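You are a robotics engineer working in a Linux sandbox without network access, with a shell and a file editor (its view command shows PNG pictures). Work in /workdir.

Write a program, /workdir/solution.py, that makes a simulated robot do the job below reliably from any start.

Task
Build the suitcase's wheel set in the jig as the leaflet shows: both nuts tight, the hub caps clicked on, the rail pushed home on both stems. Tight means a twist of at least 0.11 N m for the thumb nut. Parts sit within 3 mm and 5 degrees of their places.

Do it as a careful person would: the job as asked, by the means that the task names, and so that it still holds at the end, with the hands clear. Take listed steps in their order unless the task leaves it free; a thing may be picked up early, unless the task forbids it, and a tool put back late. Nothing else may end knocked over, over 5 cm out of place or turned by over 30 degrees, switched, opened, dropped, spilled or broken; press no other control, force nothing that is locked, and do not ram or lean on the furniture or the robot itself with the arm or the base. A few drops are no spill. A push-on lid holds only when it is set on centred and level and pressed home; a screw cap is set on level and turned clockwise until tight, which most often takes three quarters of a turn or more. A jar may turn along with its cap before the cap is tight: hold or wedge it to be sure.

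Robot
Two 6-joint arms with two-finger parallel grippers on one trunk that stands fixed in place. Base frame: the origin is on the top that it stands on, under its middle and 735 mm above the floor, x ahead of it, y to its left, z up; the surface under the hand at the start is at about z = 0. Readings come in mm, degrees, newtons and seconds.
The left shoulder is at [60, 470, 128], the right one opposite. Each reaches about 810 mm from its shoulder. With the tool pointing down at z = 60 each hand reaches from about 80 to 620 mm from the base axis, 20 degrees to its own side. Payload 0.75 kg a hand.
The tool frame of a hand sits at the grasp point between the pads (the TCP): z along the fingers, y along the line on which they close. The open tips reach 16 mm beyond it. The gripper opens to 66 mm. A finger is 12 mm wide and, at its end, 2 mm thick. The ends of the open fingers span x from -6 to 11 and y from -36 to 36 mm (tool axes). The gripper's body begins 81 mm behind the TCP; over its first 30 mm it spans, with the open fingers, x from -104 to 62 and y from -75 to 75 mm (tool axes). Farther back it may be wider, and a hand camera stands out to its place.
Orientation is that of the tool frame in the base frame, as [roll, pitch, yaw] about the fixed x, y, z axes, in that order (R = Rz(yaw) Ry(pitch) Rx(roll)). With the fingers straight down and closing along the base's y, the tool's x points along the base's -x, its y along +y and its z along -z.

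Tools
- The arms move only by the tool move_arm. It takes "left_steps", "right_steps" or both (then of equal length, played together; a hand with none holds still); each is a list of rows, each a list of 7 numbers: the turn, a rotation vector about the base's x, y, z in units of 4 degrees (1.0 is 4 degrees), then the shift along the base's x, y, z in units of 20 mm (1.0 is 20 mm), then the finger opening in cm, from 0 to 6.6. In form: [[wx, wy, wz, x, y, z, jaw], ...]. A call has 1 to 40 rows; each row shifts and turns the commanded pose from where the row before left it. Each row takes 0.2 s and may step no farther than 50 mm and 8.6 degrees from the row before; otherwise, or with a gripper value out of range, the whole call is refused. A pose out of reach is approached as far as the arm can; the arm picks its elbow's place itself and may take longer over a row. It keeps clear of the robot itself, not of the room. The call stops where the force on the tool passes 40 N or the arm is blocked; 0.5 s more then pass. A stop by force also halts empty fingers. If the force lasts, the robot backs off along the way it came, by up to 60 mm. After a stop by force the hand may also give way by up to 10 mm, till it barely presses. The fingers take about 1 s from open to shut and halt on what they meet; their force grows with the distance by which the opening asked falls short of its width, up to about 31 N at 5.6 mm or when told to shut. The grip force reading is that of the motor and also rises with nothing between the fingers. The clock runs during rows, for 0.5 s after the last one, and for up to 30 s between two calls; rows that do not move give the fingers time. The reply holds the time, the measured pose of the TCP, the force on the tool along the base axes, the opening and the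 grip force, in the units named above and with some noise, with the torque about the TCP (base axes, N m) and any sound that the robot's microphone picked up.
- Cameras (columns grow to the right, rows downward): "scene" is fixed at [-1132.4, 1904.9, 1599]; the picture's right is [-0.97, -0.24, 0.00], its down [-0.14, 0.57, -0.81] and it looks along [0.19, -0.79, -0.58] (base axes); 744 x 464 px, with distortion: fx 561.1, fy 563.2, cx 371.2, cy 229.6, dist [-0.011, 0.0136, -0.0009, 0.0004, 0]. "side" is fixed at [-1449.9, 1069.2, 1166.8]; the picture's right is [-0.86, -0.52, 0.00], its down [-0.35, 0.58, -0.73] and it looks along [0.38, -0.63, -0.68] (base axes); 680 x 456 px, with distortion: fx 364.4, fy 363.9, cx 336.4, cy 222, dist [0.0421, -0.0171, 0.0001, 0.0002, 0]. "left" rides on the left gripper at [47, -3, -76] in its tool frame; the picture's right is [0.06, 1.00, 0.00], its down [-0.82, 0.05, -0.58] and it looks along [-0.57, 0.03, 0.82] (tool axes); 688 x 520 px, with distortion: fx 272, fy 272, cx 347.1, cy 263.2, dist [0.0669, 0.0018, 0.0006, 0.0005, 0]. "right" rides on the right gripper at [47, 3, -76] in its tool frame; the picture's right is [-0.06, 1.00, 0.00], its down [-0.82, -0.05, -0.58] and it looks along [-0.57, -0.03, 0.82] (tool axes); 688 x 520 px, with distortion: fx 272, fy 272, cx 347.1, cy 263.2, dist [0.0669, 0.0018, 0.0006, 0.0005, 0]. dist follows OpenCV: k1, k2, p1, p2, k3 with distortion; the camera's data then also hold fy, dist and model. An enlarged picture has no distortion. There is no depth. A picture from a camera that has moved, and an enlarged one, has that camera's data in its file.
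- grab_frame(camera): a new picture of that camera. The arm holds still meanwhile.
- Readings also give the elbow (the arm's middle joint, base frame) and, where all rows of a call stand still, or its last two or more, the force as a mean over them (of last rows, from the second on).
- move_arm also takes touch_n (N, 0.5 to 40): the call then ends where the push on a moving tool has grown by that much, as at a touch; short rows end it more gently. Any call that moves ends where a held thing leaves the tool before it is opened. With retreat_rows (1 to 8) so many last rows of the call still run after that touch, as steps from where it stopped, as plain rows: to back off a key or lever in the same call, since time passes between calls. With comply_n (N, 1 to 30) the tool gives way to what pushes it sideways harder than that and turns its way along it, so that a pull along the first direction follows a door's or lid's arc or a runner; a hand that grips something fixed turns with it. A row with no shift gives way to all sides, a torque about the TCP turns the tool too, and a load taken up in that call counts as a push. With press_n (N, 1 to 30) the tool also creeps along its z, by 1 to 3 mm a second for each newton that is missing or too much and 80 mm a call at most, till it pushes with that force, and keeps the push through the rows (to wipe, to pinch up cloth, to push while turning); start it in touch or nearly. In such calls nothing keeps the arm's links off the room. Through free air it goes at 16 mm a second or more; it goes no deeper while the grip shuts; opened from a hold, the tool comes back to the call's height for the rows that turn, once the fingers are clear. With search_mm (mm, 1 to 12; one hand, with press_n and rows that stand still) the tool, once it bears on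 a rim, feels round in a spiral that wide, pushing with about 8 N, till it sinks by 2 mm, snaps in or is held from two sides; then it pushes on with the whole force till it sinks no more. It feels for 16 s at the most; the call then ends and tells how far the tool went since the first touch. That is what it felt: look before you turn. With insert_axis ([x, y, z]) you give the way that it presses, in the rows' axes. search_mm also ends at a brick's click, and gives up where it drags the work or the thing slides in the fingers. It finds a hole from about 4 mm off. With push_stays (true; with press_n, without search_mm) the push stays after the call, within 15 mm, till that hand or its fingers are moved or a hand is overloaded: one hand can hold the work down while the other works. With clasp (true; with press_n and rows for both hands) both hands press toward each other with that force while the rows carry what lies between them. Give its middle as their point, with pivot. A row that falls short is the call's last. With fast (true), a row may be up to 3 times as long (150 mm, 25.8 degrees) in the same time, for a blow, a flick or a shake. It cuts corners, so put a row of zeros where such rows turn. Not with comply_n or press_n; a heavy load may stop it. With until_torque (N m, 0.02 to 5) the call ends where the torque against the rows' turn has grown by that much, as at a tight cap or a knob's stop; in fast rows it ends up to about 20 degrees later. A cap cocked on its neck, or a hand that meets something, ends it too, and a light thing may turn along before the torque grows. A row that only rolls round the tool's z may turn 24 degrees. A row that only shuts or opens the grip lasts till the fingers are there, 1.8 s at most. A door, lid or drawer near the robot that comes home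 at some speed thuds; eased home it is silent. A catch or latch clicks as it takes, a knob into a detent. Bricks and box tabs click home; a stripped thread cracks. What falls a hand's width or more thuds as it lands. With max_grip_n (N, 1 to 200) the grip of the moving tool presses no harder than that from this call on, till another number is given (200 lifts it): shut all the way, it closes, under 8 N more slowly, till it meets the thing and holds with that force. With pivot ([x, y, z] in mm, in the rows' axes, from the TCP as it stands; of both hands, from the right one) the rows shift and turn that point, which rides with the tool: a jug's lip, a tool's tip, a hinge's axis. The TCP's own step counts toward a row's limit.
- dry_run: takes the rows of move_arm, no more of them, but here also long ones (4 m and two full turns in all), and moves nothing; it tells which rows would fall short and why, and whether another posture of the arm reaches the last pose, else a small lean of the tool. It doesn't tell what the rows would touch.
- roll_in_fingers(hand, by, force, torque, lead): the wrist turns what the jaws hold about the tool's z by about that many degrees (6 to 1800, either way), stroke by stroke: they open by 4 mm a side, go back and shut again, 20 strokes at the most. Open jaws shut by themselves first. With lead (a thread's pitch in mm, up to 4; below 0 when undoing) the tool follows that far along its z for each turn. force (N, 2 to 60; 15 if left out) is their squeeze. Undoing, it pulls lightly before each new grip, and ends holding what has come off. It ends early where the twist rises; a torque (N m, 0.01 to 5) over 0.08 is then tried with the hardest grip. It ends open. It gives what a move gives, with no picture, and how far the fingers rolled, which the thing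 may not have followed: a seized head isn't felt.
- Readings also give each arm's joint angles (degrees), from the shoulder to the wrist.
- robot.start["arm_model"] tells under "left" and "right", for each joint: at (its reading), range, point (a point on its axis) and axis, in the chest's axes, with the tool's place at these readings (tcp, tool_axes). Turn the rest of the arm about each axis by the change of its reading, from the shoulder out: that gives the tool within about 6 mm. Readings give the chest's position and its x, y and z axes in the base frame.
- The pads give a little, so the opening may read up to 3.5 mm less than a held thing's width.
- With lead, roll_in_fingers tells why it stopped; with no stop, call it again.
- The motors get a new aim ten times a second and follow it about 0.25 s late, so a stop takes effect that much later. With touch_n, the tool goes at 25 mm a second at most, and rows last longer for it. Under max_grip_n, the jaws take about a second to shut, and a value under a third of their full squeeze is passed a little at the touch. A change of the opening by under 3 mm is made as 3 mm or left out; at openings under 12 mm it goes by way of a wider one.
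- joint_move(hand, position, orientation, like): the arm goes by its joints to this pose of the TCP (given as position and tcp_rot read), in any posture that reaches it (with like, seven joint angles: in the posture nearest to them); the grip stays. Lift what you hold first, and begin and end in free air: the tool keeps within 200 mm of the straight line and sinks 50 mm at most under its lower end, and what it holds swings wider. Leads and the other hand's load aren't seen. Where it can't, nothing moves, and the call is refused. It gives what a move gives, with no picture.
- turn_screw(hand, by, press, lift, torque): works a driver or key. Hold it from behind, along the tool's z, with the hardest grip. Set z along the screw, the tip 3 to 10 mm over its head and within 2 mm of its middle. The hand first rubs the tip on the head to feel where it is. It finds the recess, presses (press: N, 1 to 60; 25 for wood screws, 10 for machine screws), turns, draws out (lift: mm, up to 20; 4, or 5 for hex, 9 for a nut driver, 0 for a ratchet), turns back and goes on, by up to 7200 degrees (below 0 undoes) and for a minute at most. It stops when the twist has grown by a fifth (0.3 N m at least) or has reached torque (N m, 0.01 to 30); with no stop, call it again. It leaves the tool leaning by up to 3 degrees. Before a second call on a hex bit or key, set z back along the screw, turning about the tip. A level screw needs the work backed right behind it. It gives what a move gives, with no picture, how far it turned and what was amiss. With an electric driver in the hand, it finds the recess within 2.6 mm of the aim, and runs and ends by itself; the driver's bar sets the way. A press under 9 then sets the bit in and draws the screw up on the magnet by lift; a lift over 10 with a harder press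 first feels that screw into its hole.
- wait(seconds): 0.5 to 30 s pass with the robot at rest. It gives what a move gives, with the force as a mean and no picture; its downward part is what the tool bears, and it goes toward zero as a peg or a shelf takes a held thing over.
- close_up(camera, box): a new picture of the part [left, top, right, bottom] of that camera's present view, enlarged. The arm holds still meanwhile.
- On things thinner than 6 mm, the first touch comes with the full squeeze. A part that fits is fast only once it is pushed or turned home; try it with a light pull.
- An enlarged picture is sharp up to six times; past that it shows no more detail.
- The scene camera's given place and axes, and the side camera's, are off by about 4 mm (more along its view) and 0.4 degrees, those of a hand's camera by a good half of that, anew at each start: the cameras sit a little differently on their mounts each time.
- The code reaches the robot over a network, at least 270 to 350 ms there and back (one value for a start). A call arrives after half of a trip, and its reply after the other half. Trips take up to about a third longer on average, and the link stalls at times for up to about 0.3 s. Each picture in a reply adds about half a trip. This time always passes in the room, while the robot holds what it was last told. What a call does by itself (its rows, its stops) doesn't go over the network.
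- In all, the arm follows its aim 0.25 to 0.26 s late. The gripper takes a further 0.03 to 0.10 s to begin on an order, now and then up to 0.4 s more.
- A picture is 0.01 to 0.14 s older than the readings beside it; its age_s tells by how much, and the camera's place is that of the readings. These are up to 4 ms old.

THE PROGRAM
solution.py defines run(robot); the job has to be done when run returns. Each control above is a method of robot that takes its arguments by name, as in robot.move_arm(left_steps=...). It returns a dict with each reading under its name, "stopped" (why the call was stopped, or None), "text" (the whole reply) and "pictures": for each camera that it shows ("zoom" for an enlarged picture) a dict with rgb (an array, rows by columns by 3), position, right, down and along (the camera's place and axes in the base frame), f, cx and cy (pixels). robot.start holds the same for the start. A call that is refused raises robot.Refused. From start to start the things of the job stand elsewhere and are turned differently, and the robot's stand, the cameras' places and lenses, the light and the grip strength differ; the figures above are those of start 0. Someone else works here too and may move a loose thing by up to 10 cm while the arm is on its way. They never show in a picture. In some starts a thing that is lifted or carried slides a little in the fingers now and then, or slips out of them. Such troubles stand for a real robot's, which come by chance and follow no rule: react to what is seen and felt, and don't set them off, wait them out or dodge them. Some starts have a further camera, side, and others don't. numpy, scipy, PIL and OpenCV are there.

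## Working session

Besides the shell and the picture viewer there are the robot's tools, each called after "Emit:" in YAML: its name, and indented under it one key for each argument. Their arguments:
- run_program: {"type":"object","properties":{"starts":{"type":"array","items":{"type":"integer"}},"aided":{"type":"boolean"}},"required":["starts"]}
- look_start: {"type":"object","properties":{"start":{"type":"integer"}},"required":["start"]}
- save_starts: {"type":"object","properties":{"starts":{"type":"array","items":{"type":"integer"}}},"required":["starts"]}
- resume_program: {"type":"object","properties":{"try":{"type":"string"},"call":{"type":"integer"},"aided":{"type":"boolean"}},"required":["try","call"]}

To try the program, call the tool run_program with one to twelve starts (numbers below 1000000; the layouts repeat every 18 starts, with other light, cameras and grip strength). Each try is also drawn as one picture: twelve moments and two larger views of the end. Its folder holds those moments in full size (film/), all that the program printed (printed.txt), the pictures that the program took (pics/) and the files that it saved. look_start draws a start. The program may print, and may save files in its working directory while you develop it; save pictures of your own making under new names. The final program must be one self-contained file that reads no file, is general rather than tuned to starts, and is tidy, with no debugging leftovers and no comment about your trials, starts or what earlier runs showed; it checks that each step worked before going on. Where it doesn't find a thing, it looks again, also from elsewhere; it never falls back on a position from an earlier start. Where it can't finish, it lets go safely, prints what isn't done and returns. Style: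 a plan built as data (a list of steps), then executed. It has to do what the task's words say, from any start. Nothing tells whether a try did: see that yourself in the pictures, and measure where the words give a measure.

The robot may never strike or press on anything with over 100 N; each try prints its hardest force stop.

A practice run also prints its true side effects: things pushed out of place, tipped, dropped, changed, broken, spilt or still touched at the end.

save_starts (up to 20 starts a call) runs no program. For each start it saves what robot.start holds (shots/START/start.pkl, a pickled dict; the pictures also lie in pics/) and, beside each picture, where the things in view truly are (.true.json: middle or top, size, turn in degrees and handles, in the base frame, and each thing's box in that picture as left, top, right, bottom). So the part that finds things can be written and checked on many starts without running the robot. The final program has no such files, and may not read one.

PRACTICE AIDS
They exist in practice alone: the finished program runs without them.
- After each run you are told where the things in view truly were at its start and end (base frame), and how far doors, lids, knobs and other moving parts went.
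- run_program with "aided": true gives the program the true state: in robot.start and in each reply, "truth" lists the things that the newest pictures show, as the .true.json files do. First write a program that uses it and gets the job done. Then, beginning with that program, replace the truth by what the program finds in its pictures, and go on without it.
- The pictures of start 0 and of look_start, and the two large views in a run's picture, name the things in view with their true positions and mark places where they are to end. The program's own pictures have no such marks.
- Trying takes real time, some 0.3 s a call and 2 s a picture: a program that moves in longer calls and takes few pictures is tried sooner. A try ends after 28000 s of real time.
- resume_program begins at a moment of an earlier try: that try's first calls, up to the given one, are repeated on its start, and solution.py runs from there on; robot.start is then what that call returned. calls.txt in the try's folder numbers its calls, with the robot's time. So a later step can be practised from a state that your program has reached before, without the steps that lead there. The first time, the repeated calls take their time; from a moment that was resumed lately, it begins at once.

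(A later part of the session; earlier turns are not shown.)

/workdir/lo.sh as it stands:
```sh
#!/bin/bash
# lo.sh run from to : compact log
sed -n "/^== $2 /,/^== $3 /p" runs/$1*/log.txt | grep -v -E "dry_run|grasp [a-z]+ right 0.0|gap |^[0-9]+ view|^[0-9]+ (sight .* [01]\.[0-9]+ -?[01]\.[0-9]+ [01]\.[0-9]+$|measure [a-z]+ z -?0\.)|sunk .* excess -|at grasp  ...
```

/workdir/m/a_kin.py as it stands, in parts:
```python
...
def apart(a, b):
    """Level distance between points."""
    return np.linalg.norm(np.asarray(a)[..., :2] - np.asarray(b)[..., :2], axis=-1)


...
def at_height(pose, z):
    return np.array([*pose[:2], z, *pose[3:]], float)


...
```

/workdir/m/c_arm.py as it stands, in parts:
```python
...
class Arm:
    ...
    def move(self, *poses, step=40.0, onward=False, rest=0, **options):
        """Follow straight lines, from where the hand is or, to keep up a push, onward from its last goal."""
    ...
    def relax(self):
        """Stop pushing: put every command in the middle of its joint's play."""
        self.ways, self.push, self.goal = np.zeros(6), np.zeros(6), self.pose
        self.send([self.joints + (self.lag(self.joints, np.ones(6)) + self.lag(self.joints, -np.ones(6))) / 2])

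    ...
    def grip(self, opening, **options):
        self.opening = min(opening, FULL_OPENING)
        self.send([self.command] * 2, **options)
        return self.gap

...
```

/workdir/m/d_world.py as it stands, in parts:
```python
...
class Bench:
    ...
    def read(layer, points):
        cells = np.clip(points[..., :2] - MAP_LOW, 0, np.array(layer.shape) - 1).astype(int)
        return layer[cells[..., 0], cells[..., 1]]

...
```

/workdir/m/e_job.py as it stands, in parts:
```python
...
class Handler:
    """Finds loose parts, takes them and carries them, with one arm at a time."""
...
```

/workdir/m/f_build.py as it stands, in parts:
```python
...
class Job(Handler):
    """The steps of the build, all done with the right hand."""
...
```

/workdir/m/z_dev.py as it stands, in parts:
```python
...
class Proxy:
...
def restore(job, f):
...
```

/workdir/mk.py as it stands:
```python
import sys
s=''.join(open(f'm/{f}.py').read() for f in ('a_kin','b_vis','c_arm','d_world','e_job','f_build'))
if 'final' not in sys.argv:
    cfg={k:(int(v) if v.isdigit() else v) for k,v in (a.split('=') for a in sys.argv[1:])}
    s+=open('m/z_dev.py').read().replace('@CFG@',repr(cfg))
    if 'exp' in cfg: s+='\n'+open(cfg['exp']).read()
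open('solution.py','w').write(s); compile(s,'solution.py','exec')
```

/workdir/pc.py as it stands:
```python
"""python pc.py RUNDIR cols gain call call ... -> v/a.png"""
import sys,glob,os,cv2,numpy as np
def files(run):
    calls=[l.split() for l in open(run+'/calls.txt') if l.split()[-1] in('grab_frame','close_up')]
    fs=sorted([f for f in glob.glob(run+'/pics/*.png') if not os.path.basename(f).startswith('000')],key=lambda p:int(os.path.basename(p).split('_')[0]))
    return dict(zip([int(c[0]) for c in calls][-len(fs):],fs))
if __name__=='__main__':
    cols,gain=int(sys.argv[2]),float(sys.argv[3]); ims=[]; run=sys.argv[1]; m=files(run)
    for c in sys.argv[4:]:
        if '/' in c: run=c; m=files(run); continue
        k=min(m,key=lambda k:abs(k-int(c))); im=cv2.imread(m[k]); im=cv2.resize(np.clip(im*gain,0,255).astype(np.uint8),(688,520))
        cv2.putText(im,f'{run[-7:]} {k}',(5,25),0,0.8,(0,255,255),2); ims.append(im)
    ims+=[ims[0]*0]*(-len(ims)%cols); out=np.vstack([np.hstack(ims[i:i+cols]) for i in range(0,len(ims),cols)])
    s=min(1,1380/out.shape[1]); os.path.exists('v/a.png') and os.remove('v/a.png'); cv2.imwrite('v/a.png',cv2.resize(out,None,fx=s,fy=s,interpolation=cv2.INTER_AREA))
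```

Emit:
run_program:
  starts: [24,43,27,37,39,23,29,30,31,32,33]
  aided: true

```text
start 24: the program ran to its end; ended at 2013 s after 1072 calls; force stops 0; side effects: none; picture: runs/035_start24/film.png
truly, at the start (base frame, mm): wheel axle middle [63.0, -264.0, 31.0], turned -180.0 degrees; wheel bearing middle [448.0, -79.0, 7.0], turned 153.0 degrees; suitcase wheel middle [291.0, 7.0, 6.0], turned -15.0 degrees; wheel bearing middle [221.0, -271.0, 7.0], turned -72.0 degrees; suitcase wheel middle [207.0, 20.0, 6.0], turned -116.0 degrees; castor leg middle [398.0, 65.0, 7.0], turned -89.0 degrees; wheel washer middle [483.0, -366.0, 20.0], turned -108.0 degrees; wheel axle middle [212.0, -445.0, 31.0], turned -12.0 degrees; wheel bearing middle [287.0, 76.0, 7.0], turned -85.0 degrees; suitcase wheel middle [536.0, 55.0, 6.0], turned 179.0 degrees; wheel bearing middle [492.0, -169.0, 7.0], turned 152.0 degrees; suitcase wheel middle [224.0, 158.0, 6.0], turned 161.0 degrees; castor leg middle [414.0, 142.0, 7.0], turned -65.0 degrees; wheel washer middle [464.0, -425.0, 20.0], turned -108.0 degrees; castor rail middle [121.0, -139.0, 22.0], turned -97.0 degrees; thumb nut middle [337.0, -469.0, 5.0], turned -87.0 degrees
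truly, at the end (base frame, mm): wheel axle middle [375.0, -94.0, 43.0], turned 88.0 degrees; wheel bearing middle [376.0, -244.0, 53.0], turned 131.0 degrees; suitcase wheel middle [376.0, -94.0, 26.0], turned -75.0 degrees; wheel bearing middle [375.0, -244.0, 27.0], turned -129.0 degrees; suitcase wheel middle [375.0, -244.0, 26.0], turned 165.0 degrees; castor leg middle [343.0, -250.0, 40.0], turned -91.0 degrees; wheel washer middle [375.0, -94.0, 61.0], turned 40.0 degrees; wheel axle middle [375.0, -244.0, 43.0], turned -32.0 degrees; wheel bearing middle [375.0, -94.0, 53.0], turned -175.0 degrees; suitcase wheel middle [376.0, -94.0, 52.0], turned 79.0 degrees; wheel bearing middle [376.0, -94.0, 27.0], turned 119.0 degrees; suitcase wheel middle [376.0, -244.0, 52.0], turned 79.0 degrees; castor leg middle [343.0, -100.0, 40.0], turned -91.0 degrees; wheel washer middle [376.0, -244.0, 61.0], turned -169.0 degrees; castor rail middle [313.0, -180.0, 40.0], turned -90.0 degrees; thumb nut middle [375.0, -244.0, 68.0], turned 50.0 degrees
DONE

start 43: the program ran to its end; ended at 387 s after 197 calls; force stops 0; side effects: wheel axle1 is still touched; picture: runs/035_start43/film.png
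truly, at the start (base frame, mm): wheel axle middle [242.0, -445.0, 31.0], turned -58.0 degrees; suitcase wheel middle [247.0, 14.0, 6.0], turned -91.0 degrees; suitcase wheel middle [177.0, 103.0, 6.0], turned -46.0 degrees; castor leg middle [365.0, 4.0, 7.0], turned -100.0 degrees; wheel washer middle [492.0, -309.0, 20.0], turned -90.0 degrees; wheel axle middle [193.0, -497.0, 31.0], turned 108.0 degrees; wheel bearing middle [465.0, -244.0, 7.0], turned 149.0 degrees; suitcase wheel middle [114.0, -40.0, 6.0], turned 76.0 degrees; wheel bearing middle [329.0, -335.0, 7.0], turned 25.0 degrees; suitcase wheel middle [272.0, 154.0, 6.0], turned -59.0 degrees; castor leg middle [432.0, 134.0, 7.0], turned -14.0 degrees; wheel washer middle [492.0, -371.0, 20.0], turned -90.0 degrees; castor rail middle [212.0, -135.0, 22.0], turned -96.0 degrees; thumb nut middle [275.0, -358.0, 5.0], turned -115.0 degrees; hub cap middle [101.0, -172.0, 6.0], turned -77.0 degrees; thumb nut middle [134.0, -276.0, 5.0], turned -77.0 degrees
truly, at the end (base frame, mm): suitcase wheel middle [247.0, 14.0, 6.0], turned -91.0 degrees; wheel bearing middle [254.0, 78.0, 7.0], turned 48.0 degrees; suitcase wheel middle [177.0, 103.0, 6.0], turned -46.0 degrees; castor leg middle [365.0, 4.0, 7.0], turned -100.0 degrees; wheel washer middle [492.0, -309.0, 20.0], turned -90.0 degrees; wheel axle middle [309.0, -414.0, 59.0], turned -105.0 degrees; wheel bearing middle [465.0, -244.0, 7.0], turned 149.0 degrees; suitcase wheel middle [114.0, -40.0, 6.0], turned 76.0 degrees; wheel bearing middle [329.0, -335.0, 7.0], turned 25.0 degrees; suitcase wheel middle [272.0, 154.0, 6.0], turned -59.0 degrees; castor leg middle [432.0, 134.0, 7.0], turned -14.0 degrees; wheel washer middle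 [492.0, -371.0, 20.0], turned -90.0 degrees; castor rail middle [212.0, -135.0, 22.0], turned -96.0 degrees; thumb nut middle [275.0, -358.0, 5.0], turned -115.0 degrees; hub cap middle [101.0, -172.0, 6.0], turned -77.0 degrees; thumb nut middle [134.0, -276.0, 5.0], turned -77.0 degrees
FAILED 2 axle 2 in its pocket Impasse(Setback('the right arm stopped short: out of reach'))

start 27: the program ran to its end; ended at 601 s after 317 calls; force stops 1, the hardest at 43 N; side effects: wheel bearing10 is still touched; wheel wheel10 is still touched; picture: runs/035_start27/film.png
truly, at the start (base frame, mm): wheel axle middle [483.0, -127.0, 31.0], turned 74.0 degrees; wheel bearing middle [511.0, -281.0, 7.0], turned -80.0 degrees; suitcase wheel middle [350.0, 0.0, 6.0], turned -104.0 degrees; wheel bearing middle [431.0, 22.0, 7.0], turned 177.0 degrees; suitcase wheel middle [249.0, 104.0, 6.0], turned 85.0 degrees; castor leg middle [417.0, 94.0, 7.0], turned 68.0 degrees; wheel washer middle [310.0, -458.0, 20.0], turned -104.0 degrees; wheel axle middle [436.0, -462.0, 31.0], turned 93.0 degrees; wheel bearing middle [279.0, -60.0, 7.0], turned -110.0 degrees; suitcase wheel middle [53.0, -188.0, 6.0], turned -160.0 degrees; wheel bearing middle [466.0, -62.0, 7.0], turned 19.0 degrees; suitcase wheel middle [185.0, -39.0, 6.0], turned 76.0 degrees; castor leg middle [547.0, 88.0, 7.0], turned -60.0 degrees; wheel washer middle [295.0, -518.0, 20.0], turned -104.0 degrees; castor rail middle [145.0, -314.0, 22.0], turned 147.0 degrees; thumb nut middle [377.0, -521.0, 5.0], turned 78.0 degrees
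truly, at the end (base frame, mm): wheel axle middle [375.0, -144.0, 43.0], turned 32.0 degrees; wheel bearing middle [511.0, -281.0, 7.0], turned -80.0 degrees; suitcase wheel middle [350.0, 0.0, 6.0], turned -104.0 degrees; wheel bearing middle [431.0, 22.0, 7.0], turned 177.0 degrees; suitcase wheel middle [249.0, 104.0, 6.0], turned 85.0 degrees; castor leg middle [417.0, 94.0, 7.0], turned 68.0 degrees; wheel washer middle [310.0, -458.0, 20.0], turned -104.0 degrees; wheel axle middle [380.0, -295.0, 45.0], turned 90.0 degrees; wheel bearing middle [378.0, -294.0, 29.0], turned -155.0 degrees; suitcase wheel middle [379.0, -294.0, 28.0], turned 114.0 degrees; wheel bearing middle [466.0, -62.0, 7.0], turned 19.0 degrees; suitcase wheel middle [185.0, -39.0, 6.0], turned 76.0 degrees; castor leg middle [547.0, 88.0, 7.0], turned -60.0 degrees; wheel washer middle [295.0, -518.0, 20.0], turned -104.0 degrees; castor rail middle [145.0, -314.0, 22.0], turned 147.0 degrees; thumb nut middle [377.0, -521.0, 5.0], turned 78.0 degrees
FAILED 4 lower wheel 1 Impasse(Setback('the wheel is not in the fingers'))

start 37: the program ran to its end; ended at 1947 s after 1023 calls; force stops 0; side effects: none; picture: runs/035_start37/film.png
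truly, at the start (base frame, mm): wheel axle middle [221.0, -328.0, 31.0], turned -161.0 degrees; wheel bearing middle [371.0, 163.0, 7.0], turned 47.0 degrees; suitcase wheel middle [126.0, -14.0, 6.0], turned -64.0 degrees; wheel bearing middle [558.0, 96.0, 7.0], turned 67.0 degrees; suitcase wheel middle [249.0, 36.0, 6.0], turned -1.0 degrees; castor leg middle [471.0, 173.0, 7.0], turned -148.0 degrees; wheel washer middle [352.0, -370.0, 20.0], turned -88.0 degrees; wheel axle middle [413.0, -328.0, 31.0], turned -58.0 degrees; wheel bearing middle [478.0, -231.0, 7.0], turned 75.0 degrees; suitcase wheel middle [129.0, -104.0, 6.0], turned 32.0 degrees; wheel bearing middle [450.0, -14.0, 7.0], turned -155.0 degrees; suitcase wheel middle [323.0, 49.0, 6.0], turned -96.0 degrees; castor leg middle [427.0, 49.0, 7.0], turned -107.0 degrees; wheel washer middle [354.0, -432.0, 20.0], turned -88.0 degrees; castor rail middle [86.0, -185.0, 22.0], turned -173.0 degrees; hub cap middle [429.0, -392.0, 6.0], turned -135.0 degrees
truly, at the end (base frame, mm): wheel axle middle [375.0, -244.0, 43.0], turned -153.0 degrees; wheel bearing middle [375.0, -245.0, 53.0], turned -65.0 degrees; suitcase wheel middle [375.0, -95.0, 26.0], turned -151.0 degrees; wheel bearing middle [375.0, -94.0, 53.0], turned -47.0 degrees; suitcase wheel middle [375.0, -245.0, 52.0], turned -75.0 degrees; castor leg middle [343.0, -100.0, 40.0], turned -91.0 degrees; wheel washer middle [375.0, -94.0, 61.0], turned -177.0 degrees; wheel axle middle [375.0, -94.0, 43.0], turned -93.0 degrees; suitcase wheel middle [375.0, -245.0, 26.0], turned -53.0 degrees; wheel bearing middle [375.0, -94.0, 27.0], turned 151.0 degrees; suitcase wheel middle [375.0, -94.0, 52.0], turned -157.0 degrees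; castor leg middle [342.0, -250.0, 40.0], turned -91.0 degrees; wheel washer middle [375.0, -244.0, 61.0], turned -173.0 degrees; castor rail middle [313.0, -180.0, 40.0], turned -90.0 degrees; hub cap middle [375.0, -94.0, 71.0], turned -146.0 degrees; thumb nut middle [375.0, -94.0, 68.0], turned -88.0 degrees
DONE

start 39: the program ran to its end; ended at 1990 s after 1060 calls; force stops 0; side effects: none; picture: runs/035_start39/film.png
truly, at the start (base frame, mm): wheel axle middle [485.0, -297.0, 31.0], turned 120.0 degrees; wheel bearing middle [57.0, -63.0, 7.0], turned 64.0 degrees; suitcase wheel middle [358.0, 8.0, 6.0], turned -4.0 degrees; wheel bearing middle [498.0, -209.0, 7.0], turned -138.0 degrees; suitcase wheel middle [536.0, 167.0, 6.0], turned 93.0 degrees; castor leg middle [375.0, 81.0, 7.0], turned -80.0 degrees; wheel washer middle [405.0, -389.0, 20.0], turned -90.0 degrees; wheel axle middle [304.0, -465.0, 31.0], turned 78.0 degrees; wheel bearing middle [187.0, -170.0, 7.0], turned -170.0 degrees; suitcase wheel middle [268.0, 106.0, 6.0], turned 145.0 degrees; wheel bearing middle [394.0, -319.0, 7.0], turned -46.0 degrees; suitcase wheel middle [122.0, 72.0, 6.0], turned -100.0 degrees; castor leg middle [488.0, 86.0, 7.0], turned 65.0 degrees; wheel washer middle [405.0, -451.0, 20.0], turned -90.0 degrees; castor rail middle [130.0, -114.0, 22.0], turned 90.0 degrees; thumb nut middle [523.0, -494.0, 5.0], turned 64.0 degrees
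truly, at the end (base frame, mm): wheel axle middle [375.0, -94.0, 43.0], turned 87.0 degrees; wheel bearing middle [375.0, -244.0, 53.0], turned -40.0 degrees; suitcase wheel middle [376.0, -94.0, 26.0], turned -70.0 degrees; wheel bearing middle [375.0, -94.0, 53.0], turned -169.0 degrees; suitcase wheel middle [375.0, -94.0, 52.0], turned -10.0 degrees; castor leg middle [343.0, -250.0, 40.0], turned -91.0 degrees; wheel washer middle [375.0, -94.0, 61.0], turned -177.0 degrees; wheel axle middle [375.0, -244.0, 43.0], turned 89.0 degrees; wheel bearing middle [376.0, -244.0, 27.0], turned 114.0 degrees; suitcase wheel middle [375.0, -244.0, 52.0], turned 73.0 degrees; wheel bearing middle [375.0, -94.0, 27.0], turned -140.0 degrees; suitcase wheel middle [376.0, -244.0, 26.0], turned 168.0 degrees; castor leg middle [343.0, -100.0, 40.0], turned -91.0 degrees; wheel washer middle [375.0, -244.0, 61.0], turned 175.0 degrees; castor rail middle [313.0, -180.0, 40.0], turned 90.0 degrees; thumb nut middle [375.0, -94.0, 68.0], turned -141.0 degrees
DONE

start 23: the program ran to its end; ended at 776 s after 401 calls; force stops 0; side effects: none; picture: runs/035_start23/film.png
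truly, at the start (base frame, mm): wheel axle middle [271.0, -344.0, 31.0], turned -99.0 degrees; wheel bearing middle [363.0, 149.0, 7.0], turned 98.0 degrees; suitcase wheel middle [173.0, 75.0, 6.0], turned -45.0 degrees; wheel bearing middle [483.0, -185.0, 7.0], turned 155.0 degrees; suitcase wheel middle [106.0, -77.0, 6.0], turned -39.0 degrees; castor leg middle [472.0, -9.0, 7.0], turned 69.0 degrees; wheel washer middle [356.0, -433.0, 20.0], turned -82.0 degrees; wheel axle middle [463.0, -236.0, 31.0], turned -62.0 degrees; wheel bearing middle [331.0, -351.0, 7.0], turned 135.0 degrees; suitcase wheel middle [488.0, -109.0, 6.0], turned -89.0 degrees; wheel bearing middle [219.0, -306.0, 7.0], turned -42.0 degrees; suitcase wheel middle [270.0, 136.0, 6.0], turned 139.0 degrees; castor leg middle [350.0, 8.0, 7.0], turned 118.0 degrees; wheel washer middle [365.0, -494.0, 20.0], turned -82.0 degrees; castor rail middle [201.0, -174.0, 22.0], turned -77.0 degrees; thumb nut middle [464.0, -347.0, 5.0], turned -102.0 degrees
truly, at the end (base frame, mm): wheel axle middle [385.0, -224.0, 25.0], turned -29.0 degrees; wheel bearing middle [363.0, 149.0, 7.0], turned 98.0 degrees; suitcase wheel middle [173.0, 75.0, 6.0], turned -45.0 degrees; wheel bearing middle [483.0, -185.0, 7.0], turned 155.0 degrees; suitcase wheel middle [293.0, -202.0, 44.0], turned -21.0 degrees; castor leg middle [472.0, -9.0, 7.0], turned 69.0 degrees; wheel washer middle [356.0, -433.0, 20.0], turned -82.0 degrees; wheel axle middle [375.0, -94.0, 43.0], turned -95.0 degrees; wheel bearing middle [331.0, -351.0, 7.0], turned 135.0 degrees; suitcase wheel middle [488.0, -109.0, 6.0], turned -89.0 degrees; wheel bearing middle [294.0, -201.0, 43.0], turned -16.0 degrees; suitcase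 wheel middle [270.0, 136.0, 6.0], turned 139.0 degrees; castor leg middle [350.0, 8.0, 7.0], turned 118.0 degrees; wheel washer middle [365.0, -494.0, 20.0], turned -82.0 degrees; castor rail middle [201.0, -174.0, 22.0], turned -77.0 degrees; thumb nut middle [464.0, -347.0, 5.0], turned -102.0 degrees
FAILED 4 lower wheel 1 Impasse('the wheel cannot be found')

start 29: the program ran to its end; ended at 812 s after 421 calls; force stops 0; side effects: none; picture: runs/035_start29/film.png
truly, at the start (base frame, mm): wheel axle middle [506.0, -192.0, 31.0], turned -71.0 degrees; wheel bearing middle [240.0, 160.0, 7.0], turned 147.0 degrees; suitcase wheel middle [176.0, -95.0, 6.0], turned -82.0 degrees; wheel bearing middle [225.0, 31.0, 7.0], turned 10.0 degrees; suitcase wheel middle [110.0, 14.0, 6.0], turned 117.0 degrees; castor leg middle [434.0, -8.0, 7.0], turned -81.0 degrees; wheel washer middle [379.0, -436.0, 20.0], turned -94.0 degrees; wheel axle middle [488.0, -432.0, 31.0], turned 156.0 degrees; wheel bearing middle [468.0, -281.0, 7.0], turned 64.0 degrees; suitcase wheel middle [493.0, 76.0, 6.0], turned 177.0 degrees; wheel bearing middle [292.0, -497.0, 7.0], turned -138.0 degrees; suitcase wheel middle [474.0, 173.0, 6.0], turned -129.0 degrees; castor leg middle [347.0, 75.0, 7.0], turned -50.0 degrees; wheel washer middle [375.0, -497.0, 20.0], turned -94.0 degrees; castor rail middle [79.0, -209.0, 22.0], turned -115.0 degrees; thumb nut middle [196.0, -413.0, 5.0], turned 131.0 degrees
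truly, at the end (base frame, mm): wheel axle middle [375.0, -94.0, 43.0], turned -93.0 degrees; wheel bearing middle [240.0, 160.0, 7.0], turned 147.0 degrees; suitcase wheel middle [379.0, -244.0, 37.0], turned -170.0 degrees; wheel bearing middle [225.0, 31.0, 7.0], turned 10.0 degrees; suitcase wheel middle [110.0, 14.0, 6.0], turned 117.0 degrees; castor leg middle [434.0, -8.0, 7.0], turned -81.0 degrees; wheel washer middle [379.0, -436.0, 20.0], turned -94.0 degrees; wheel axle middle [396.0, -232.0, 24.0], turned 121.0 degrees; wheel bearing middle [468.0, -281.0, 7.0], turned 64.0 degrees; suitcase wheel middle [493.0, 76.0, 6.0], turned 177.0 degrees; wheel bearing middle [380.0, -244.0, 44.0], turned 129.0 degrees; suitcase wheel middle [474.0, 173.0, 6.0], turned -129.0 degrees; castor leg middle [347.0, 75.0, 7.0], turned -50.0 degrees; wheel washer middle [375.0, -497.0, 20.0], turned -94.0 degrees; castor rail middle [79.0, -209.0, 22.0], turned -115.0 degrees; hub cap middle [583.0, -479.0, 6.0], turned -24.0 degrees
FAILED 4 lower wheel 1 Impasse('the wheel cannot be found')

start 30: the program ran to its end; ended at 1780 s after 968 calls; force stops 0; side effects: none; picture: runs/035_start30/film.png
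truly, at the start (base frame, mm): wheel axle middle [476.0, -231.0, 31.0], turned -69.0 degrees; wheel bearing middle [225.0, -73.0, 7.0], turned -149.0 degrees; suitcase wheel middle [222.0, 69.0, 6.0], turned -177.0 degrees; wheel bearing middle [469.0, -298.0, 7.0], turned -109.0 degrees; suitcase wheel middle [294.0, 152.0, 6.0], turned 99.0 degrees; castor leg middle [439.0, -6.0, 7.0], turned -89.0 degrees; wheel washer middle [316.0, -410.0, 20.0], turned -84.0 degrees; wheel axle middle [419.0, -342.0, 31.0], turned -11.0 degrees; wheel bearing middle [364.0, 47.0, 7.0], turned -12.0 degrees; suitcase wheel middle [588.0, 124.0, 6.0], turned 87.0 degrees; wheel bearing middle [331.0, -337.0, 7.0], turned -24.0 degrees; suitcase wheel middle [100.0, 8.0, 6.0], turned -99.0 degrees; castor leg middle [433.0, 147.0, 7.0], turned -73.0 degrees; wheel washer middle [323.0, -472.0, 20.0], turned -84.0 degrees; castor rail middle [201.0, -210.0, 22.0], turned 79.0 degrees; thumb nut middle [98.0, -68.0, 5.0], turned -19.0 degrees
truly, at the end (base frame, mm): wheel axle middle [375.0, -244.0, 43.0], turned -153.0 degrees; wheel bearing middle [375.0, -95.0, 27.0], turned 152.0 degrees; suitcase wheel middle [375.0, -95.0, 26.0], turned 90.0 degrees; wheel bearing middle [375.0, -244.0, 53.0], turned -131.0 degrees; suitcase wheel middle [375.0, -244.0, 52.0], turned 16.0 degrees; castor leg middle [343.0, -250.0, 40.0], turned -91.0 degrees; wheel washer middle [375.0, -94.0, 61.0], turned 180.0 degrees; wheel axle middle [375.0, -94.0, 43.0], turned -33.0 degrees; wheel bearing middle [375.0, -94.0, 53.0], turned -107.0 degrees; suitcase wheel middle [374.0, -95.0, 52.0], turned -15.0 degrees; wheel bearing middle [374.0, -244.0, 27.0], turned -46.0 degrees;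 suitcase wheel middle [375.0, -244.0, 26.0], turned -151.0 degrees; castor leg middle [342.0, -100.0, 40.0], turned -91.0 degrees; wheel washer middle [374.0, -244.0, 61.0], turned -178.0 degrees; castor rail middle [313.0, -180.0, 40.0], turned 90.0 degrees; thumb nut middle [375.0, -94.0, 68.0], turned 44.0 degrees
DONE

start 31: the program ran to its end; ended at 859 s after 450 calls; force stops 0; side effects: none; picture: runs/035_start31/film.png
truly, at the start (base frame, mm): wheel axle middle [321.0, -410.0, 31.0], turned -94.0 degrees; wheel bearing middle [487.0, -179.0, 7.0], turned -33.0 degrees; suitcase wheel middle [225.0, 101.0, 6.0], turned 15.0 degrees; suitcase wheel middle [205.0, -9.0, 6.0], turned 106.0 degrees; castor leg middle [386.0, 6.0, 7.0], turned -90.0 degrees; wheel washer middle [382.0, -386.0, 20.0], turned -91.0 degrees; wheel axle middle [112.0, -176.0, 31.0], turned -12.0 degrees; wheel bearing middle [501.0, -378.0, 7.0], turned 32.0 degrees; suitcase wheel middle [480.0, 80.0, 6.0], turned 47.0 degrees; wheel bearing middle [291.0, -17.0, 7.0], turned 56.0 degrees; suitcase wheel middle [476.0, -97.0, 6.0], turned 152.0 degrees; castor leg middle [584.0, 103.0, 7.0], turned 38.0 degrees; wheel washer middle [381.0, -448.0, 20.0], turned -91.0 degrees; castor rail middle [222.0, -167.0, 22.0], turned -86.0 degrees; thumb nut middle [124.0, -238.0, 5.0], turned 14.0 degrees; hub cap middle [454.0, -518.0, 6.0], turned -155.0 degrees
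truly, at the end (base frame, mm): wheel axle middle [375.0, -244.0, 43.0], turned -90.0 degrees; suitcase wheel middle [225.0, 101.0, 6.0], turned 15.0 degrees; wheel bearing middle [374.0, -244.0, 27.0], turned 60.0 degrees; suitcase wheel middle [375.0, -244.0, 26.0], turned 32.0 degrees; castor leg middle [386.0, 6.0, 7.0], turned -90.0 degrees; wheel washer middle [382.0, -386.0, 20.0], turned -91.0 degrees; wheel axle middle [487.0, -86.0, 27.0], turned -77.0 degrees; wheel bearing middle [479.0, -84.0, 16.0], turned 158.0 degrees; suitcase wheel middle [480.0, 80.0, 6.0], turned 47.0 degrees; wheel bearing middle [291.0, -17.0, 7.0], turned 56.0 degrees; suitcase wheel middle [480.0, -84.0, 16.0], turned 68.0 degrees; castor leg middle [584.0, 103.0, 7.0], turned 38.0 degrees; wheel washer middle [381.0, -448.0, 20.0], turned -91.0 degrees; castor rail middle [222.0, -167.0, 22.0], turned -86.0 degrees; thumb nut middle [124.0, -238.0, 5.0], turned 14.0 degrees; hub cap middle [454.0, -518.0, 6.0], turned -155.0 degrees
FAILED 6 lower wheel 2 Impasse('the wheel cannot be found')

start 32: the program ran to its end; ended at 2131 s after 1146 calls; force stops 0; side effects: none; picture: runs/035_start32/film.png
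truly, at the start (base frame, mm): wheel axle middle [324.0, -318.0, 31.0], turned 93.0 degrees; wheel bearing middle [475.0, -248.0, 7.0], turned 32.0 degrees; suitcase wheel middle [272.0, -2.0, 6.0], turned 4.0 degrees; wheel bearing middle [510.0, 162.0, 7.0], turned -128.0 degrees; suitcase wheel middle [191.0, 157.0, 6.0], turned 150.0 degrees; castor leg middle [458.0, 8.0, 7.0], turned -97.0 degrees; wheel washer middle [408.0, -385.0, 20.0], turned -72.0 degrees; wheel axle middle [314.0, -405.0, 31.0], turned 178.0 degrees; wheel bearing middle [493.0, 81.0, 7.0], turned 107.0 degrees; suitcase wheel middle [122.0, -94.0, 6.0], turned 101.0 degrees; wheel bearing middle [453.0, -174.0, 7.0], turned 71.0 degrees; suitcase wheel middle [403.0, 97.0, 6.0], turned -174.0 degrees; castor leg middle [330.0, 86.0, 7.0], turned 0.0 degrees; wheel washer middle [427.0, -444.0, 20.0], turned -72.0 degrees; castor rail middle [225.0, -188.0, 22.0], turned -88.0 degrees; thumb nut middle [191.0, -453.0, 5.0], turned -72.0 degrees
truly, at the end (base frame, mm): wheel axle middle [375.0, -94.0, 43.0], turned 28.0 degrees; wheel bearing middle [375.0, -244.0, 27.0], turned -14.0 degrees; suitcase wheel middle [375.0, -94.0, 26.0], turned -67.0 degrees; wheel bearing middle [375.0, -94.0, 53.0], turned 118.0 degrees; suitcase wheel middle [375.0, -244.0, 52.0], turned 61.0 degrees; castor leg middle [342.0, -100.0, 40.0], turned -91.0 degrees; wheel washer middle [374.0, -244.0, 61.0], turned 169.0 degrees; wheel axle middle [375.0, -244.0, 43.0], turned 147.0 degrees; suitcase wheel middle [375.0, -244.0, 26.0], turned 13.0 degrees; wheel bearing middle [375.0, -94.0, 27.0], turned 58.0 degrees; suitcase wheel middle [375.0, -94.0, 52.0], turned 102.0 degrees; castor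 leg middle [342.0, -250.0, 40.0], turned -91.0 degrees; wheel washer middle [375.0, -94.0, 61.0], turned -178.0 degrees; castor rail middle [313.0, -180.0, 40.0], turned -90.0 degrees; thumb nut middle [375.0, -244.0, 68.0], turned -153.0 degrees; hub cap middle [375.0, -94.0, 71.0], turned 54.0 degrees
DONE

start 33: the program ran to its end; ended at 1205 s after 714 calls; force stops 0; side effects: none; picture: runs/035_start33/film.png
truly, at the start (base frame, mm): wheel axle middle [333.0, -404.0, 31.0], turned 25.0 degrees; wheel bearing middle [458.0, -180.0, 7.0], turned -74.0 degrees; suitcase wheel middle [286.0, 8.0, 6.0], turned 162.0 degrees; wheel bearing middle [468.0, 6.0, 7.0], turned -23.0 degrees; suitcase wheel middle [210.0, 143.0, 6.0], turned 23.0 degrees; castor leg middle [371.0, 47.0, 7.0], turned 163.0 degrees; wheel washer middle [401.0, -389.0, 20.0], turned -87.0 degrees; wheel axle middle [304.0, -459.0, 31.0], turned 169.0 degrees; wheel bearing middle [231.0, -468.0, 7.0], turned -13.0 degrees; suitcase wheel middle [107.0, 3.0, 6.0], turned 165.0 degrees; wheel bearing middle [522.0, -452.0, 7.0], turned 102.0 degrees; suitcase wheel middle [334.0, 149.0, 6.0], turned -68.0 degrees; castor leg middle [538.0, 179.0, 7.0], turned -108.0 degrees; wheel washer middle [404.0, -450.0, 20.0], turned -87.0 degrees; castor rail middle [98.0, -148.0, 22.0], turned 116.0 degrees; thumb nut middle [469.0, -319.0, 5.0], turned 135.0 degrees
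truly, at the end (base frame, mm): wheel axle middle [375.0, -94.0, 43.0], turned 34.0 degrees; wheel bearing middle [458.0, -180.0, 7.0], turned -74.0 degrees; suitcase wheel middle [284.0, 8.0, 6.0], turned 163.0 degrees; wheel bearing middle [468.0, 6.0, 7.0], turned -23.0 degrees; suitcase wheel middle [210.0, 143.0, 6.0], turned 23.0 degrees; castor leg middle [371.0, 47.0, 7.0], turned 163.0 degrees; wheel washer middle [401.0, -389.0, 20.0], turned -87.0 degrees; wheel axle middle [375.0, -244.0, 43.0], turned 150.0 degrees; wheel bearing middle [375.0, -245.0, 27.0], turned -12.0 degrees; suitcase wheel middle [376.0, -245.0, 26.0], turned 84.0 degrees; wheel bearing middle [285.0, 8.0, 7.0], turned 169.0 degrees; suitcase wheel middle [334.0, 149.0, 6.0], turned -68.0 degrees; castor leg middle [538.0, 179.0, 7.0], turned -108.0 degrees; wheel washer middle [404.0, -450.0, 20.0], turned -87.0 degrees; castor rail middle [98.0, -148.0, 22.0], turned 116.0 degrees; thumb nut middle [469.0, -319.0, 5.0], turned 135.0 degrees
FAILED 5 lower bearing 2 Impasse(Setback('the bearing does not go home'))
```

```bash
cd /workdir; ./lo.sh 035_start23 3 9 160 | head -60
```

```text
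== 3 lower bearing 1 (call 168, t 328, cpu 48)
187 measure bearing z 32.81 ([-0.04 -0.31] 0.00 -0.09 1.00 13.52)
191 engaged [ 0.22 0.2 -0.21]
192 dipped [ 0.21 -0.04 -1.32]
193 stirred [ 0.03 -0.17 -1.93]
196 borne [-0.27 0.13 -3.33]
198 sunk 7.00 excess 0.79 off [-0.32 0.74 0. 0.23 0.18] [ 1. -1. 17.]
    truth wheel[106,-77,6]z[0.0,12.0]t0 bearing[106,-77,14]z[7.0,21.0]t1
203 pride [ 0.17 -0.03 8.18] -0.12 1.00 32.32
214 pressed 22 [-0.34 -0.62 -8.01 0.17 -0.69 -0.12] [-1. -3. 29.]
    truth wheel[106,-77,6]z[0.0,12.0]t0 bearing[106,-77,7]z[0.0,13.0]t0
218 pride [ 0.01 -0. -1.16] -0.69 1.00 33.52
== 4 lower wheel 1 (call 219, t 409, cpu 49)
234 measure wheel z 93.76 ([-0.35 0.11] 0.00 0.17 1.00 48.50)
237 engaged [-0.36 0.31 1.45]
238 dipped [-1.19 -0.49 -4.72]
239 sunk 62.00 excess 0.82 off [ 0.02 -0.02 0.03 0.13 -0.09] [2. 1. 4.]
240 sunk 48.00 excess 0.52 off [-0.02 -0.15 -0.05 0.15 -0.18] [ 1. -0. 3.]
241 sunk 34.00 excess 1.21 off [ 0.23 0.11 -0.02 0.16 -0.17] [2. 1. 3.]
242 sunk 21.00 excess 1.40 off [ 0.39 0.37 0. 0.17 -0.16] [2. 1. 3.]
  TILTED 247 axle[378,-238,46]z[12.0,80.0]t16 wheel[377,-242,30]z[16.0,43.0]t15 bearing[377,-242,30]z[20.0,40.0]t15
247 measure bearing z 20.00 ([4.22 4.13] 0.00 0.05 0.35 31.58)
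249 measure bearing z 20.00 ([2.69 3.87] 0.06 0.73 32.92)
    truth wheel[377,-242,30]z[16.0,43.0]t15 bearing[377,-242,30]z[20.0,40.0]t15
249 inspect bearing [2.36 3.97 4.63] -0.00
249 SETBACK the wheel is not down on its seat
  TILTED 281 axle[377,-238,46]z[12.0,79.0]t15 wheel[376,-241,29]z[17.0,42.0]t14 bearing[376,-241,30]z[20.0,40.0]t14
281 measure wheel z 24.63 ([-0.46 1.37] 0.00 0.09 0.19 25.34)
  TILTED 285 axle[389,-220,25]z[9.0,41.0]t95 wheel[372,-245,98]z[86.0,111.0]t14 bearing[372,-245,99]z[89.0,109.0]t14
285 measure wheel z 93.62 ([0.31 1.45] 0.11 0.19 41.74)
289 engaged [ 0.11 -0.15 0.31]
290 dipped [-1.01 -1.15 -5.96]
291 sunk 62.00 excess 1.61 off [ 0.92 -0.57 0.03 -0.01 -0.28] [1. 1. 3.]
292 sunk 48.00 excess 0.19 off [ 0.67 -0.51 0.05 -0. -0.27] [ 2. -0. 3.]
293 sunk 34.00 excess 7.67 off [ 3.3 1.4 0.07 0.63 -1.15] [ 1. -0. 12.]
295 sunk 21.00 excess 16.07 off [ 5.62 3.8 0.09 1.26 -2.13] [ 0. -1. 20.]
  #296 move_arm: stopped in row 12 (right hand): the held thing left the tool; the commanded pose is now the measured one
296 SETBACK the right arm stopped short: stopped in row 12 (right hand): the held thing left the tool; the commanded pose is now the measured one
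  TILTED 302 axle[385,-224,25]z[6.0,43.0]t95 wheel[293,-202,44]z[7.0,80.0]t90 bearing[294,-201,43]z[29.0,58.0]t88
FAILED ~~^^^^^^^^^^^^^^^^^^^
  File "solution.py", line 1248, in attempt
    return action(self, *arguments)
  File "solution.py", line 1364, in slide_on
    arm, hold = self.arm, self.fetch(self.next_loose(kind))
                          ~~~~~~~~~~^^^^^^^^^^^^^^^^^^^^^^^
  File "solution.py", line 1201, in fetch
    if self.pick(thing):
       ~~~~~~~~~^^^^^^^
  File "solution.py", line 1095, in pick
    if self.still_there(arm, thing):
       ~~~~~~~~~~~~~~~~^^^^^^^^^^^^
  File "solution.py", line 1033, in still_there
    moved = self.search(thing)
  File "solution.py", line 1021, in search
    raise Impasse(f"the {thing.kind.name} cannot be found")
<run_path>.Impasse: the wheel cannot be found
```

```bash
cd /workdir && ./lo.sh 035_start29 4 9 160 | head -40; echo; ./lo.sh 035_start31 6 9 160 | head -40
```

```text
== 4 lower wheel 1 (call 203, t 374, cpu 48)
222 measure wheel z 93.82 ([-0.2 0.05] 0.00 0.33 1.00 44.26)
227 engaged [-2.26 -1.07 -0.07]
228 dipped [-2.13 -0.96 -5.85]
230 sunk 48.00 excess 1.62 off [ 1.35 0.87 0.19 0.23 -0.33] [0. 1. 3.]
232 sunk 21.00 excess 1.29 off [ 0.98 0.96 -0.02 0.02 -0.3 ] [-1. -1. 6.]
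  TILTED 237 wheel[378,-243,30]z[16.0,44.0]t15 axle[381,-240,46]z[12.0,79.0]t18 bearing[377,-242,32]z[22.0,42.0]t14
237 measure bearing z 20.00 ([3.27 1.15] 0.02 0.38 1.33)
237 SETBACK the wheel is not in its place
287 sight wheel [ 380.3 -243.87 20. ] 2.49 0.47 0.77
  TILTED 297 wheel[377,-242,31]z[16.0,45.0]t17 axle[380,-239,46]z[12.0,80.0]t18 bearing[377,-242,33]z[22.0,43.0]t16
297 measure wheel z 20.00 ([0.28 0.63] 0.00 0.01 0.33 1.74)
  TILTED 301 wheel[373,-243,105]z[90.0,119.0]t17 axle[396,-232,24]z[5.0,42.0]t95 bearing[373,-242,107]z[96.0,117.0]t16
301 measure wheel z 94.55 ([-1.16 -0.37] -0.05 0.27 2.24)
306 engaged [-0.39 0.19 0.79]
307 dipped [-1.08 -0.49 -4.2 ]
308 sunk 62.00 excess 0.80 off [ 0.75 0.47 0. 0.05 -0.02] [0. 1. 3.]
309 sunk 48.00 excess 0.29 off [ 0.88 0.61 -0.02 0. -0.06] [2. 0. 3.]
310 sunk 34.00 excess 0.58 off [ 1.1 0.54 -0.13 -0.05 -0.09] [-1. 0. 3.]
311 sunk 21.00 excess 8.03 off [ 4.12 0.07 -0.21 0.38 -1.23] [ 1. -1. 14.]
  TILTED 317 wheel[379,-244,37]z[24.0,51.0]t13 axle[396,-232,24]z[5.0,42.0]t95 bearing[380,-244,44]z[34.0,54.0]t14
317 measure bearing z 20.00 ([0.21 0.65] -0.12 0.33 0.92)
317 SETBACK the wheel is not in its place
FAILED ~~^^^^^^^^^^^^^^^^^^^
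  File "solution.py", line 1248, in attempt
    return action(self, *arguments)
  File "solution.py", line 1364, in slide_on
    arm, hold = self.arm, self.fetch(self.next_loose(kind))
                          ~~~~~~~~~~^^^^^^^^^^^^^^^^^^^^^^^
  File "solution.py", line 1201, in fetch
    if self.pick(thing):
       ~~~~~~~~~^^^^^^^
  File "solution.py", line 1095, in pick
    if self.still_there(arm, thing):
       ~~~~~~~~~~~~~~~~^^^^^^^^^^^^
  File "solution.py", line 1033, in still_there
    moved = self.search(thing)
  File "solution.py", line 1021, in search
    raise Impasse(f"the {thing.kind.name} cannot be found")
<run_path>.Impasse: the wheel cannot be found

== 6 lower wheel 2 (call 312, t 560, cpu 50)
324 measure wheel z 95.66 ([-0.06 0.11] 0.00 0.19 1.00 45.01)
326 engaged [-0.89 0.23 0.23]
327 dipped [-1.9 -0.25 -4.82]
328 sunk 62.00 excess 0.39 off [-1.15 1.67 -0.09 0.12 0.11] [1. 3. 3.]
329 sunk 48.00 excess 0.60 off [-0.83 1.75 -0.01 0.3 -0.06] [3. 3. 3.]
330 sunk 34.00 excess 1.17 off [-1.75 1.94 -0.1 0.26 -0.09] [2. 2. 3.]
331 sunk 21.00 excess 1.51 off [-1.86 1.02 0.23 0.14 -0.08] [ 0. -0. 2.]
  TILTED 336 axle[487,-86,27]z[-8.0,63.0]t146 bearing[479,-84,16]z[4.0,27.0]t151 wheel[480,-84,16]z[-3.0,35.0]t153
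336 measure bearing z 20.00 ([-2.25 1.15] 0.00 0.16 0.50 0.50)
336 SETBACK the wheel is not in its place
FAILED ~~^^^^^^^^^^^^^^^^^^^
  File "solution.py", line 1248, in attempt
    return action(self, *arguments)
  File "solution.py", line 1364, in slide_on
    arm, hold = self.arm, self.fetch(self.next_loose(kind))
                          ~~~~~~~~~~^^^^^^^^^^^^^^^^^^^^^^^
  File "solution.py", line 1201, in fetch
    if self.pick(thing):
       ~~~~~~~~~^^^^^^^
  File "solution.py", line 1095, in pick
    if self.still_there(arm, thing):
       ~~~~~~~~~~~~~~~~^^^^^^^^^^^^
  File "solution.py", line 1033, in still_there
    moved = self.search(thing)
  File "solution.py", line 1021, in search
    raise Impasse(f"the {thing.kind.name} cannot be found")
<run_path>.Impasse: the wheel cannot be found
```

```bash
cd /workdir && sed -n '/^ *32[6-9] /p;/^ *33[0-7] /p' runs/035_start31/calls.txt | cut -c1-200; grep -E "^right (33[0-6]) " runs/035_start31/moves.txt | cut -c1-260; ./lo.sh 035_start27 4 9 160 | head -24; ls runs/035_start31/film | head -20
```

```text
326 582.1 s move_arm
327 584.2 s move_arm
328 585.8 s move_arm
329 587.5 s move_arm
330 589.1 s move_arm
331 590.8 s move_arm
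332 592.0 s move_arm
333 593.4 s move_arm
334 595.7 s move_arm
335 597.6 s move_arm
336 598.0 s close_up
337 599.4 s move_arm
right 330 51.826 32.439 74.287 -6.138 74.821 50.568 51.925 33.179 75.682 -6.205 72.697 50.805 51.948 32.903 75.683 -6.136 72.604 50.518 1.0 1.0 1.0 1.0 -1.0 1.0 0.0
right 331 51.925 33.179 75.682 -6.205 72.697 50.805 51.873 33.947 76.888 -6.279 70.819 50.475 51.948 33.787 76.669 -6.136 70.649 50.518 1.0 1.0 1.0 1.0 -1.0 1.0 0.0
right 332 51.873 33.947 76.888 -6.279 70.819 50.475 51.86 34.01 76.923 -6.269 70.861 50.46 51.873 32.436 76.717 -6.279 70.844 50.425 0.0 0.0 0.0 0.0 0.0 0.0 0.0
right 333 51.86 34.01 76.923 -6.269 70.861 50.46 51.939 33.947 77.009 -6.498 70.797 50.634 51.873 32.436 76.717 -6.279 70.844 50.425 0.0 0.0 0.0 0.0 0.0 0.0 0.0
right 334 51.939 33.947 77.009 -6.498 70.797 50.634 52.068 30.231 71.098 -6.455 80.76 50.396 51.873 27.827 70.194 -6.279 80.961 50.33 0.0 -1.0 -1.0 0.0 1.0 -1.0 0.0
right 335 52.068 30.231 71.098 -6.455 80.76 50.396 52.734 29.176 72.398 -6.175 80.29 51.138 52.78 26.805 72.456 -5.995 79.997 51.183 1.0 -1.0 1.0 1.0 -1.0 1.0 0.0
== 4 lower wheel 1 (call 229, t 446, cpu 48)
245 measure wheel z 92.97 ([0.07 0.09] 0.00 0.24 1.00 32.95)
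249 engaged [0.92 0.56 1.48]
250 dipped [ 0.32 0.11 -4.98]
251 sunk 62.00 excess 0.86 off [ 0.34 0.29 0. 0.17 -0.11] [ 0. -0. 3.]
252 sunk 48.00 excess 0.15 off [-0.25 -0.08 -0.11 0.11 -0.14] [2. 0. 4.]
253 sunk 34.00 excess 0.36 off [ 0.7 0.21 -0.31 0.15 -0.16] [3. 0. 4.]
254 sunk 21.00 excess 2.58 off [ 0.83 0.81 0.1 0.31 -0.51] [ 2. -1. 8.]
  TILTED 259 axle[366,-294,45]z[10.0,79.0]t29 bearing[373,-294,33]z[20.0,45.0]t25 wheel[374,-294,32]z[14.0,50.0]t20
259 measure bearing z 20.00 ([-1.58 0.11] 0.00 0.36 0.67 21.98)
261 measure bearing z 20.00 ([-4.4 0.19] -0.01 0.48 30.23)
    truth bearing[373,-294,33]z[20.0,45.0]t25 wheel[374,-294,32]z[14.0,50.0]t20
261 inspect bearing [-4.63 0.36 8.24] -0.00
261 SETBACK the wheel is not down on its seat
271 SETBACK the wheel is not in the fingers
  TILTED 275 axle[370,-288,46]z[11.0,81.0]t18 bearing[373,-292,31]z[21.0,41.0]t15 wheel[373,-291,30]z[16.0,44.0]t16
275 sight wheel [ 376.58 -291.79 28.24] 4.48 0.08 0.77
281 SETBACK the wheel is not in the fingers
286 sight wheel [ 379.21 -296.35 28.24] 5.26 -0.56 0.96
  #296 move_arm: stopped in row 3 (right hand): the force on the tool passed its limit at 43 N (the readings are from after the stop); the commanded pose is now
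296 SETBACK the right arm stopped short: stopped in row 3 (right hand): the force on the tool passed its limit at 43 N (the readings are from after the stop); t
299 grasp wheel right 0.21 [-31.45 0.]
301 sight wheel [ 378.86 -293.33 28.24] 3.03 -0.57 0.94
307 SETBACK the wheel is not in the fingers
00_0s.png
01_28s.png
02_73s.png
03_101s.png
04_129s.png
05_212s.png
06_264s.png
07_370s.png
08_456s.png
09_562s.png
10_783s.png
11_859s.png
```

```bash
cd /workdir && python pc.py runs/035_start31 3 1.2 324 336 runs/035_start23 234 247 runs/035_start29 222 237
```

```text
(no output)
```

View /workdir/v/a.png

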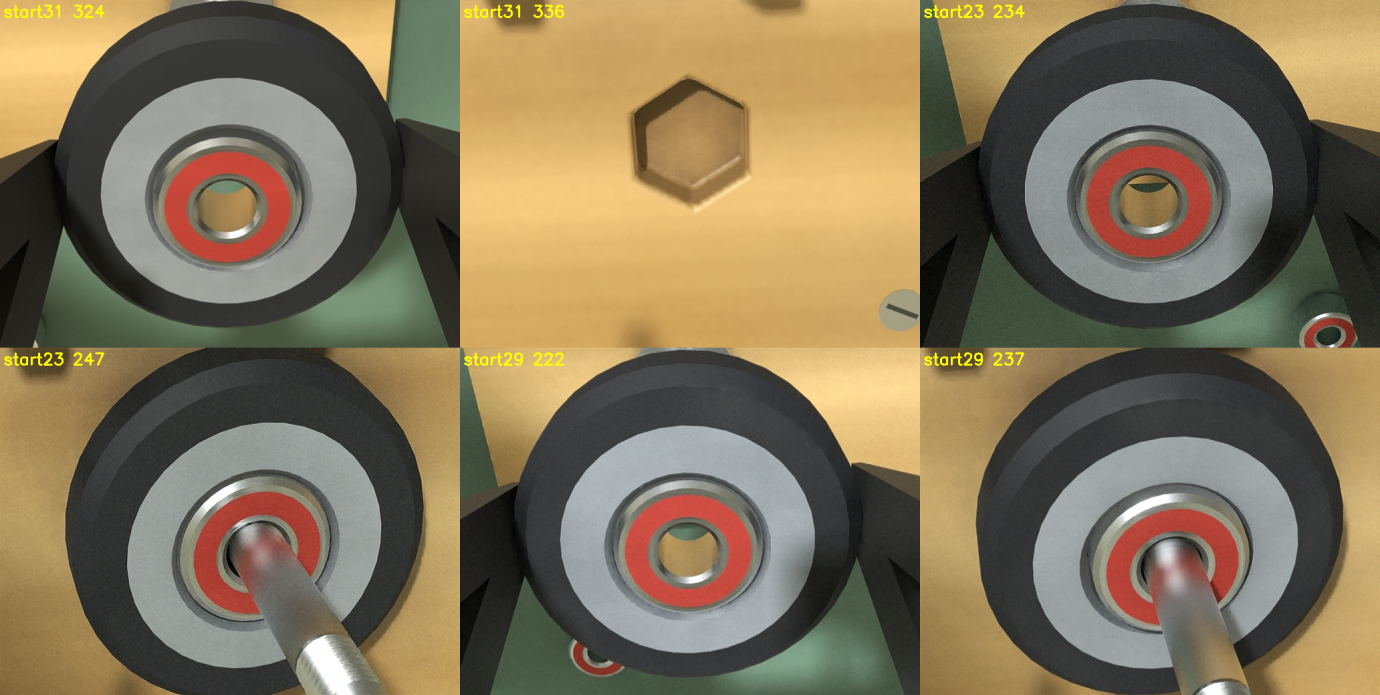

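```bash
cd /workdir && cat > x/rel.py <<'EOF'
_lg = Handler.let_go
def run(robot):
    robot = Proxy(robot); job = robot.job = Job(robot)
    restore(job, '/workdir/runs/035_start31/state6.pkl.gz'); robot.n = 331
    arm = job.arm; arm.read(robot._r.start)
    row = [l.split() for l in open('/workdir/runs/035_start31/moves.txt') if l.startswith('right 331 ')][0]
    arm.sent = np.array(row[14:20], float); arm.command = arm.sent.copy(); arm.opening = 0
    def show(w):
        r = arm.reply; T = robot.close_up(camera='right', box=[100, 100, 600, 478]).get('truth'); T = T.get('things', T) if isinstance(T, dict) else T
        print(w, r['t'], 'gap', r['right_finger_gap'], r['right_finger_force'], arm.pose, r['right_contact_force'], [(t['name'][-5:], t['centre'], t['tilt']) for t in T if 'centre' in t and apart(t['centre'], arm.pose) < 50 and 'tilt' in t])
    arm.relax(); print(arm.reply['t'], arm.gap)
    arm.grip(64); print(arm.reply['t'], arm.gap, arm.reply['right_finger_force'], arm.pose)
    arm.move(at_height(arm.pose, 104), step=15); show('risen')
EOF
python mk.py exp=x/rel.py; grep -n -A3 "sunk 21" runs/033_start20/log.txt | cut -c1-100 | head -8; sed -n '/^ *23[0-9] /p' runs/033_start20/calls.txt | tr '\n' ';'
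```

```text
108:276 sunk 21.00 excess 1.51 off [ 0.17 -0.45 -0.03 0.23 0.02] [2. 1. 3.]
109-    truth wheel[375,-244,26]z[20.0,32.0]t0 bearing[374,-244,27]z[20.0,33.0]t0
110-281 measure bearing z 20.00 ([-0.5 0.07 0. ] 0.00 -0.07 0.83 34.45)
111-    truth wheel[375,-244,26]z[20.0,32.0]t0 bearing[374,-244,27]z[20.0,33.0]t0
--
156:365 sunk 21.00 excess 1.44 off [ 0.02 -0.46 -0.04 0.29 0. ] [2. 2. 3.]
157-    truth bearing[375,-93,27]z[20.0,33.0]t0 wheel[375,-94,26]z[20.0,32.0]t0
158-370 measure bearing z 20.00 ([0.29 0.61 0. ] -0.00 -0.09 0.83 30.27)
230 447.8 s move_arm;231 449.2 s move_arm;232 451.2 s move_arm;233 452.7 s move_arm;234 454.8 s move_arm;235 455.9 s move_arm;236 457.3 s move_arm;237 459.0 s move_arm;238 459.3 s close_up;239 461.1 s move_arm;
```

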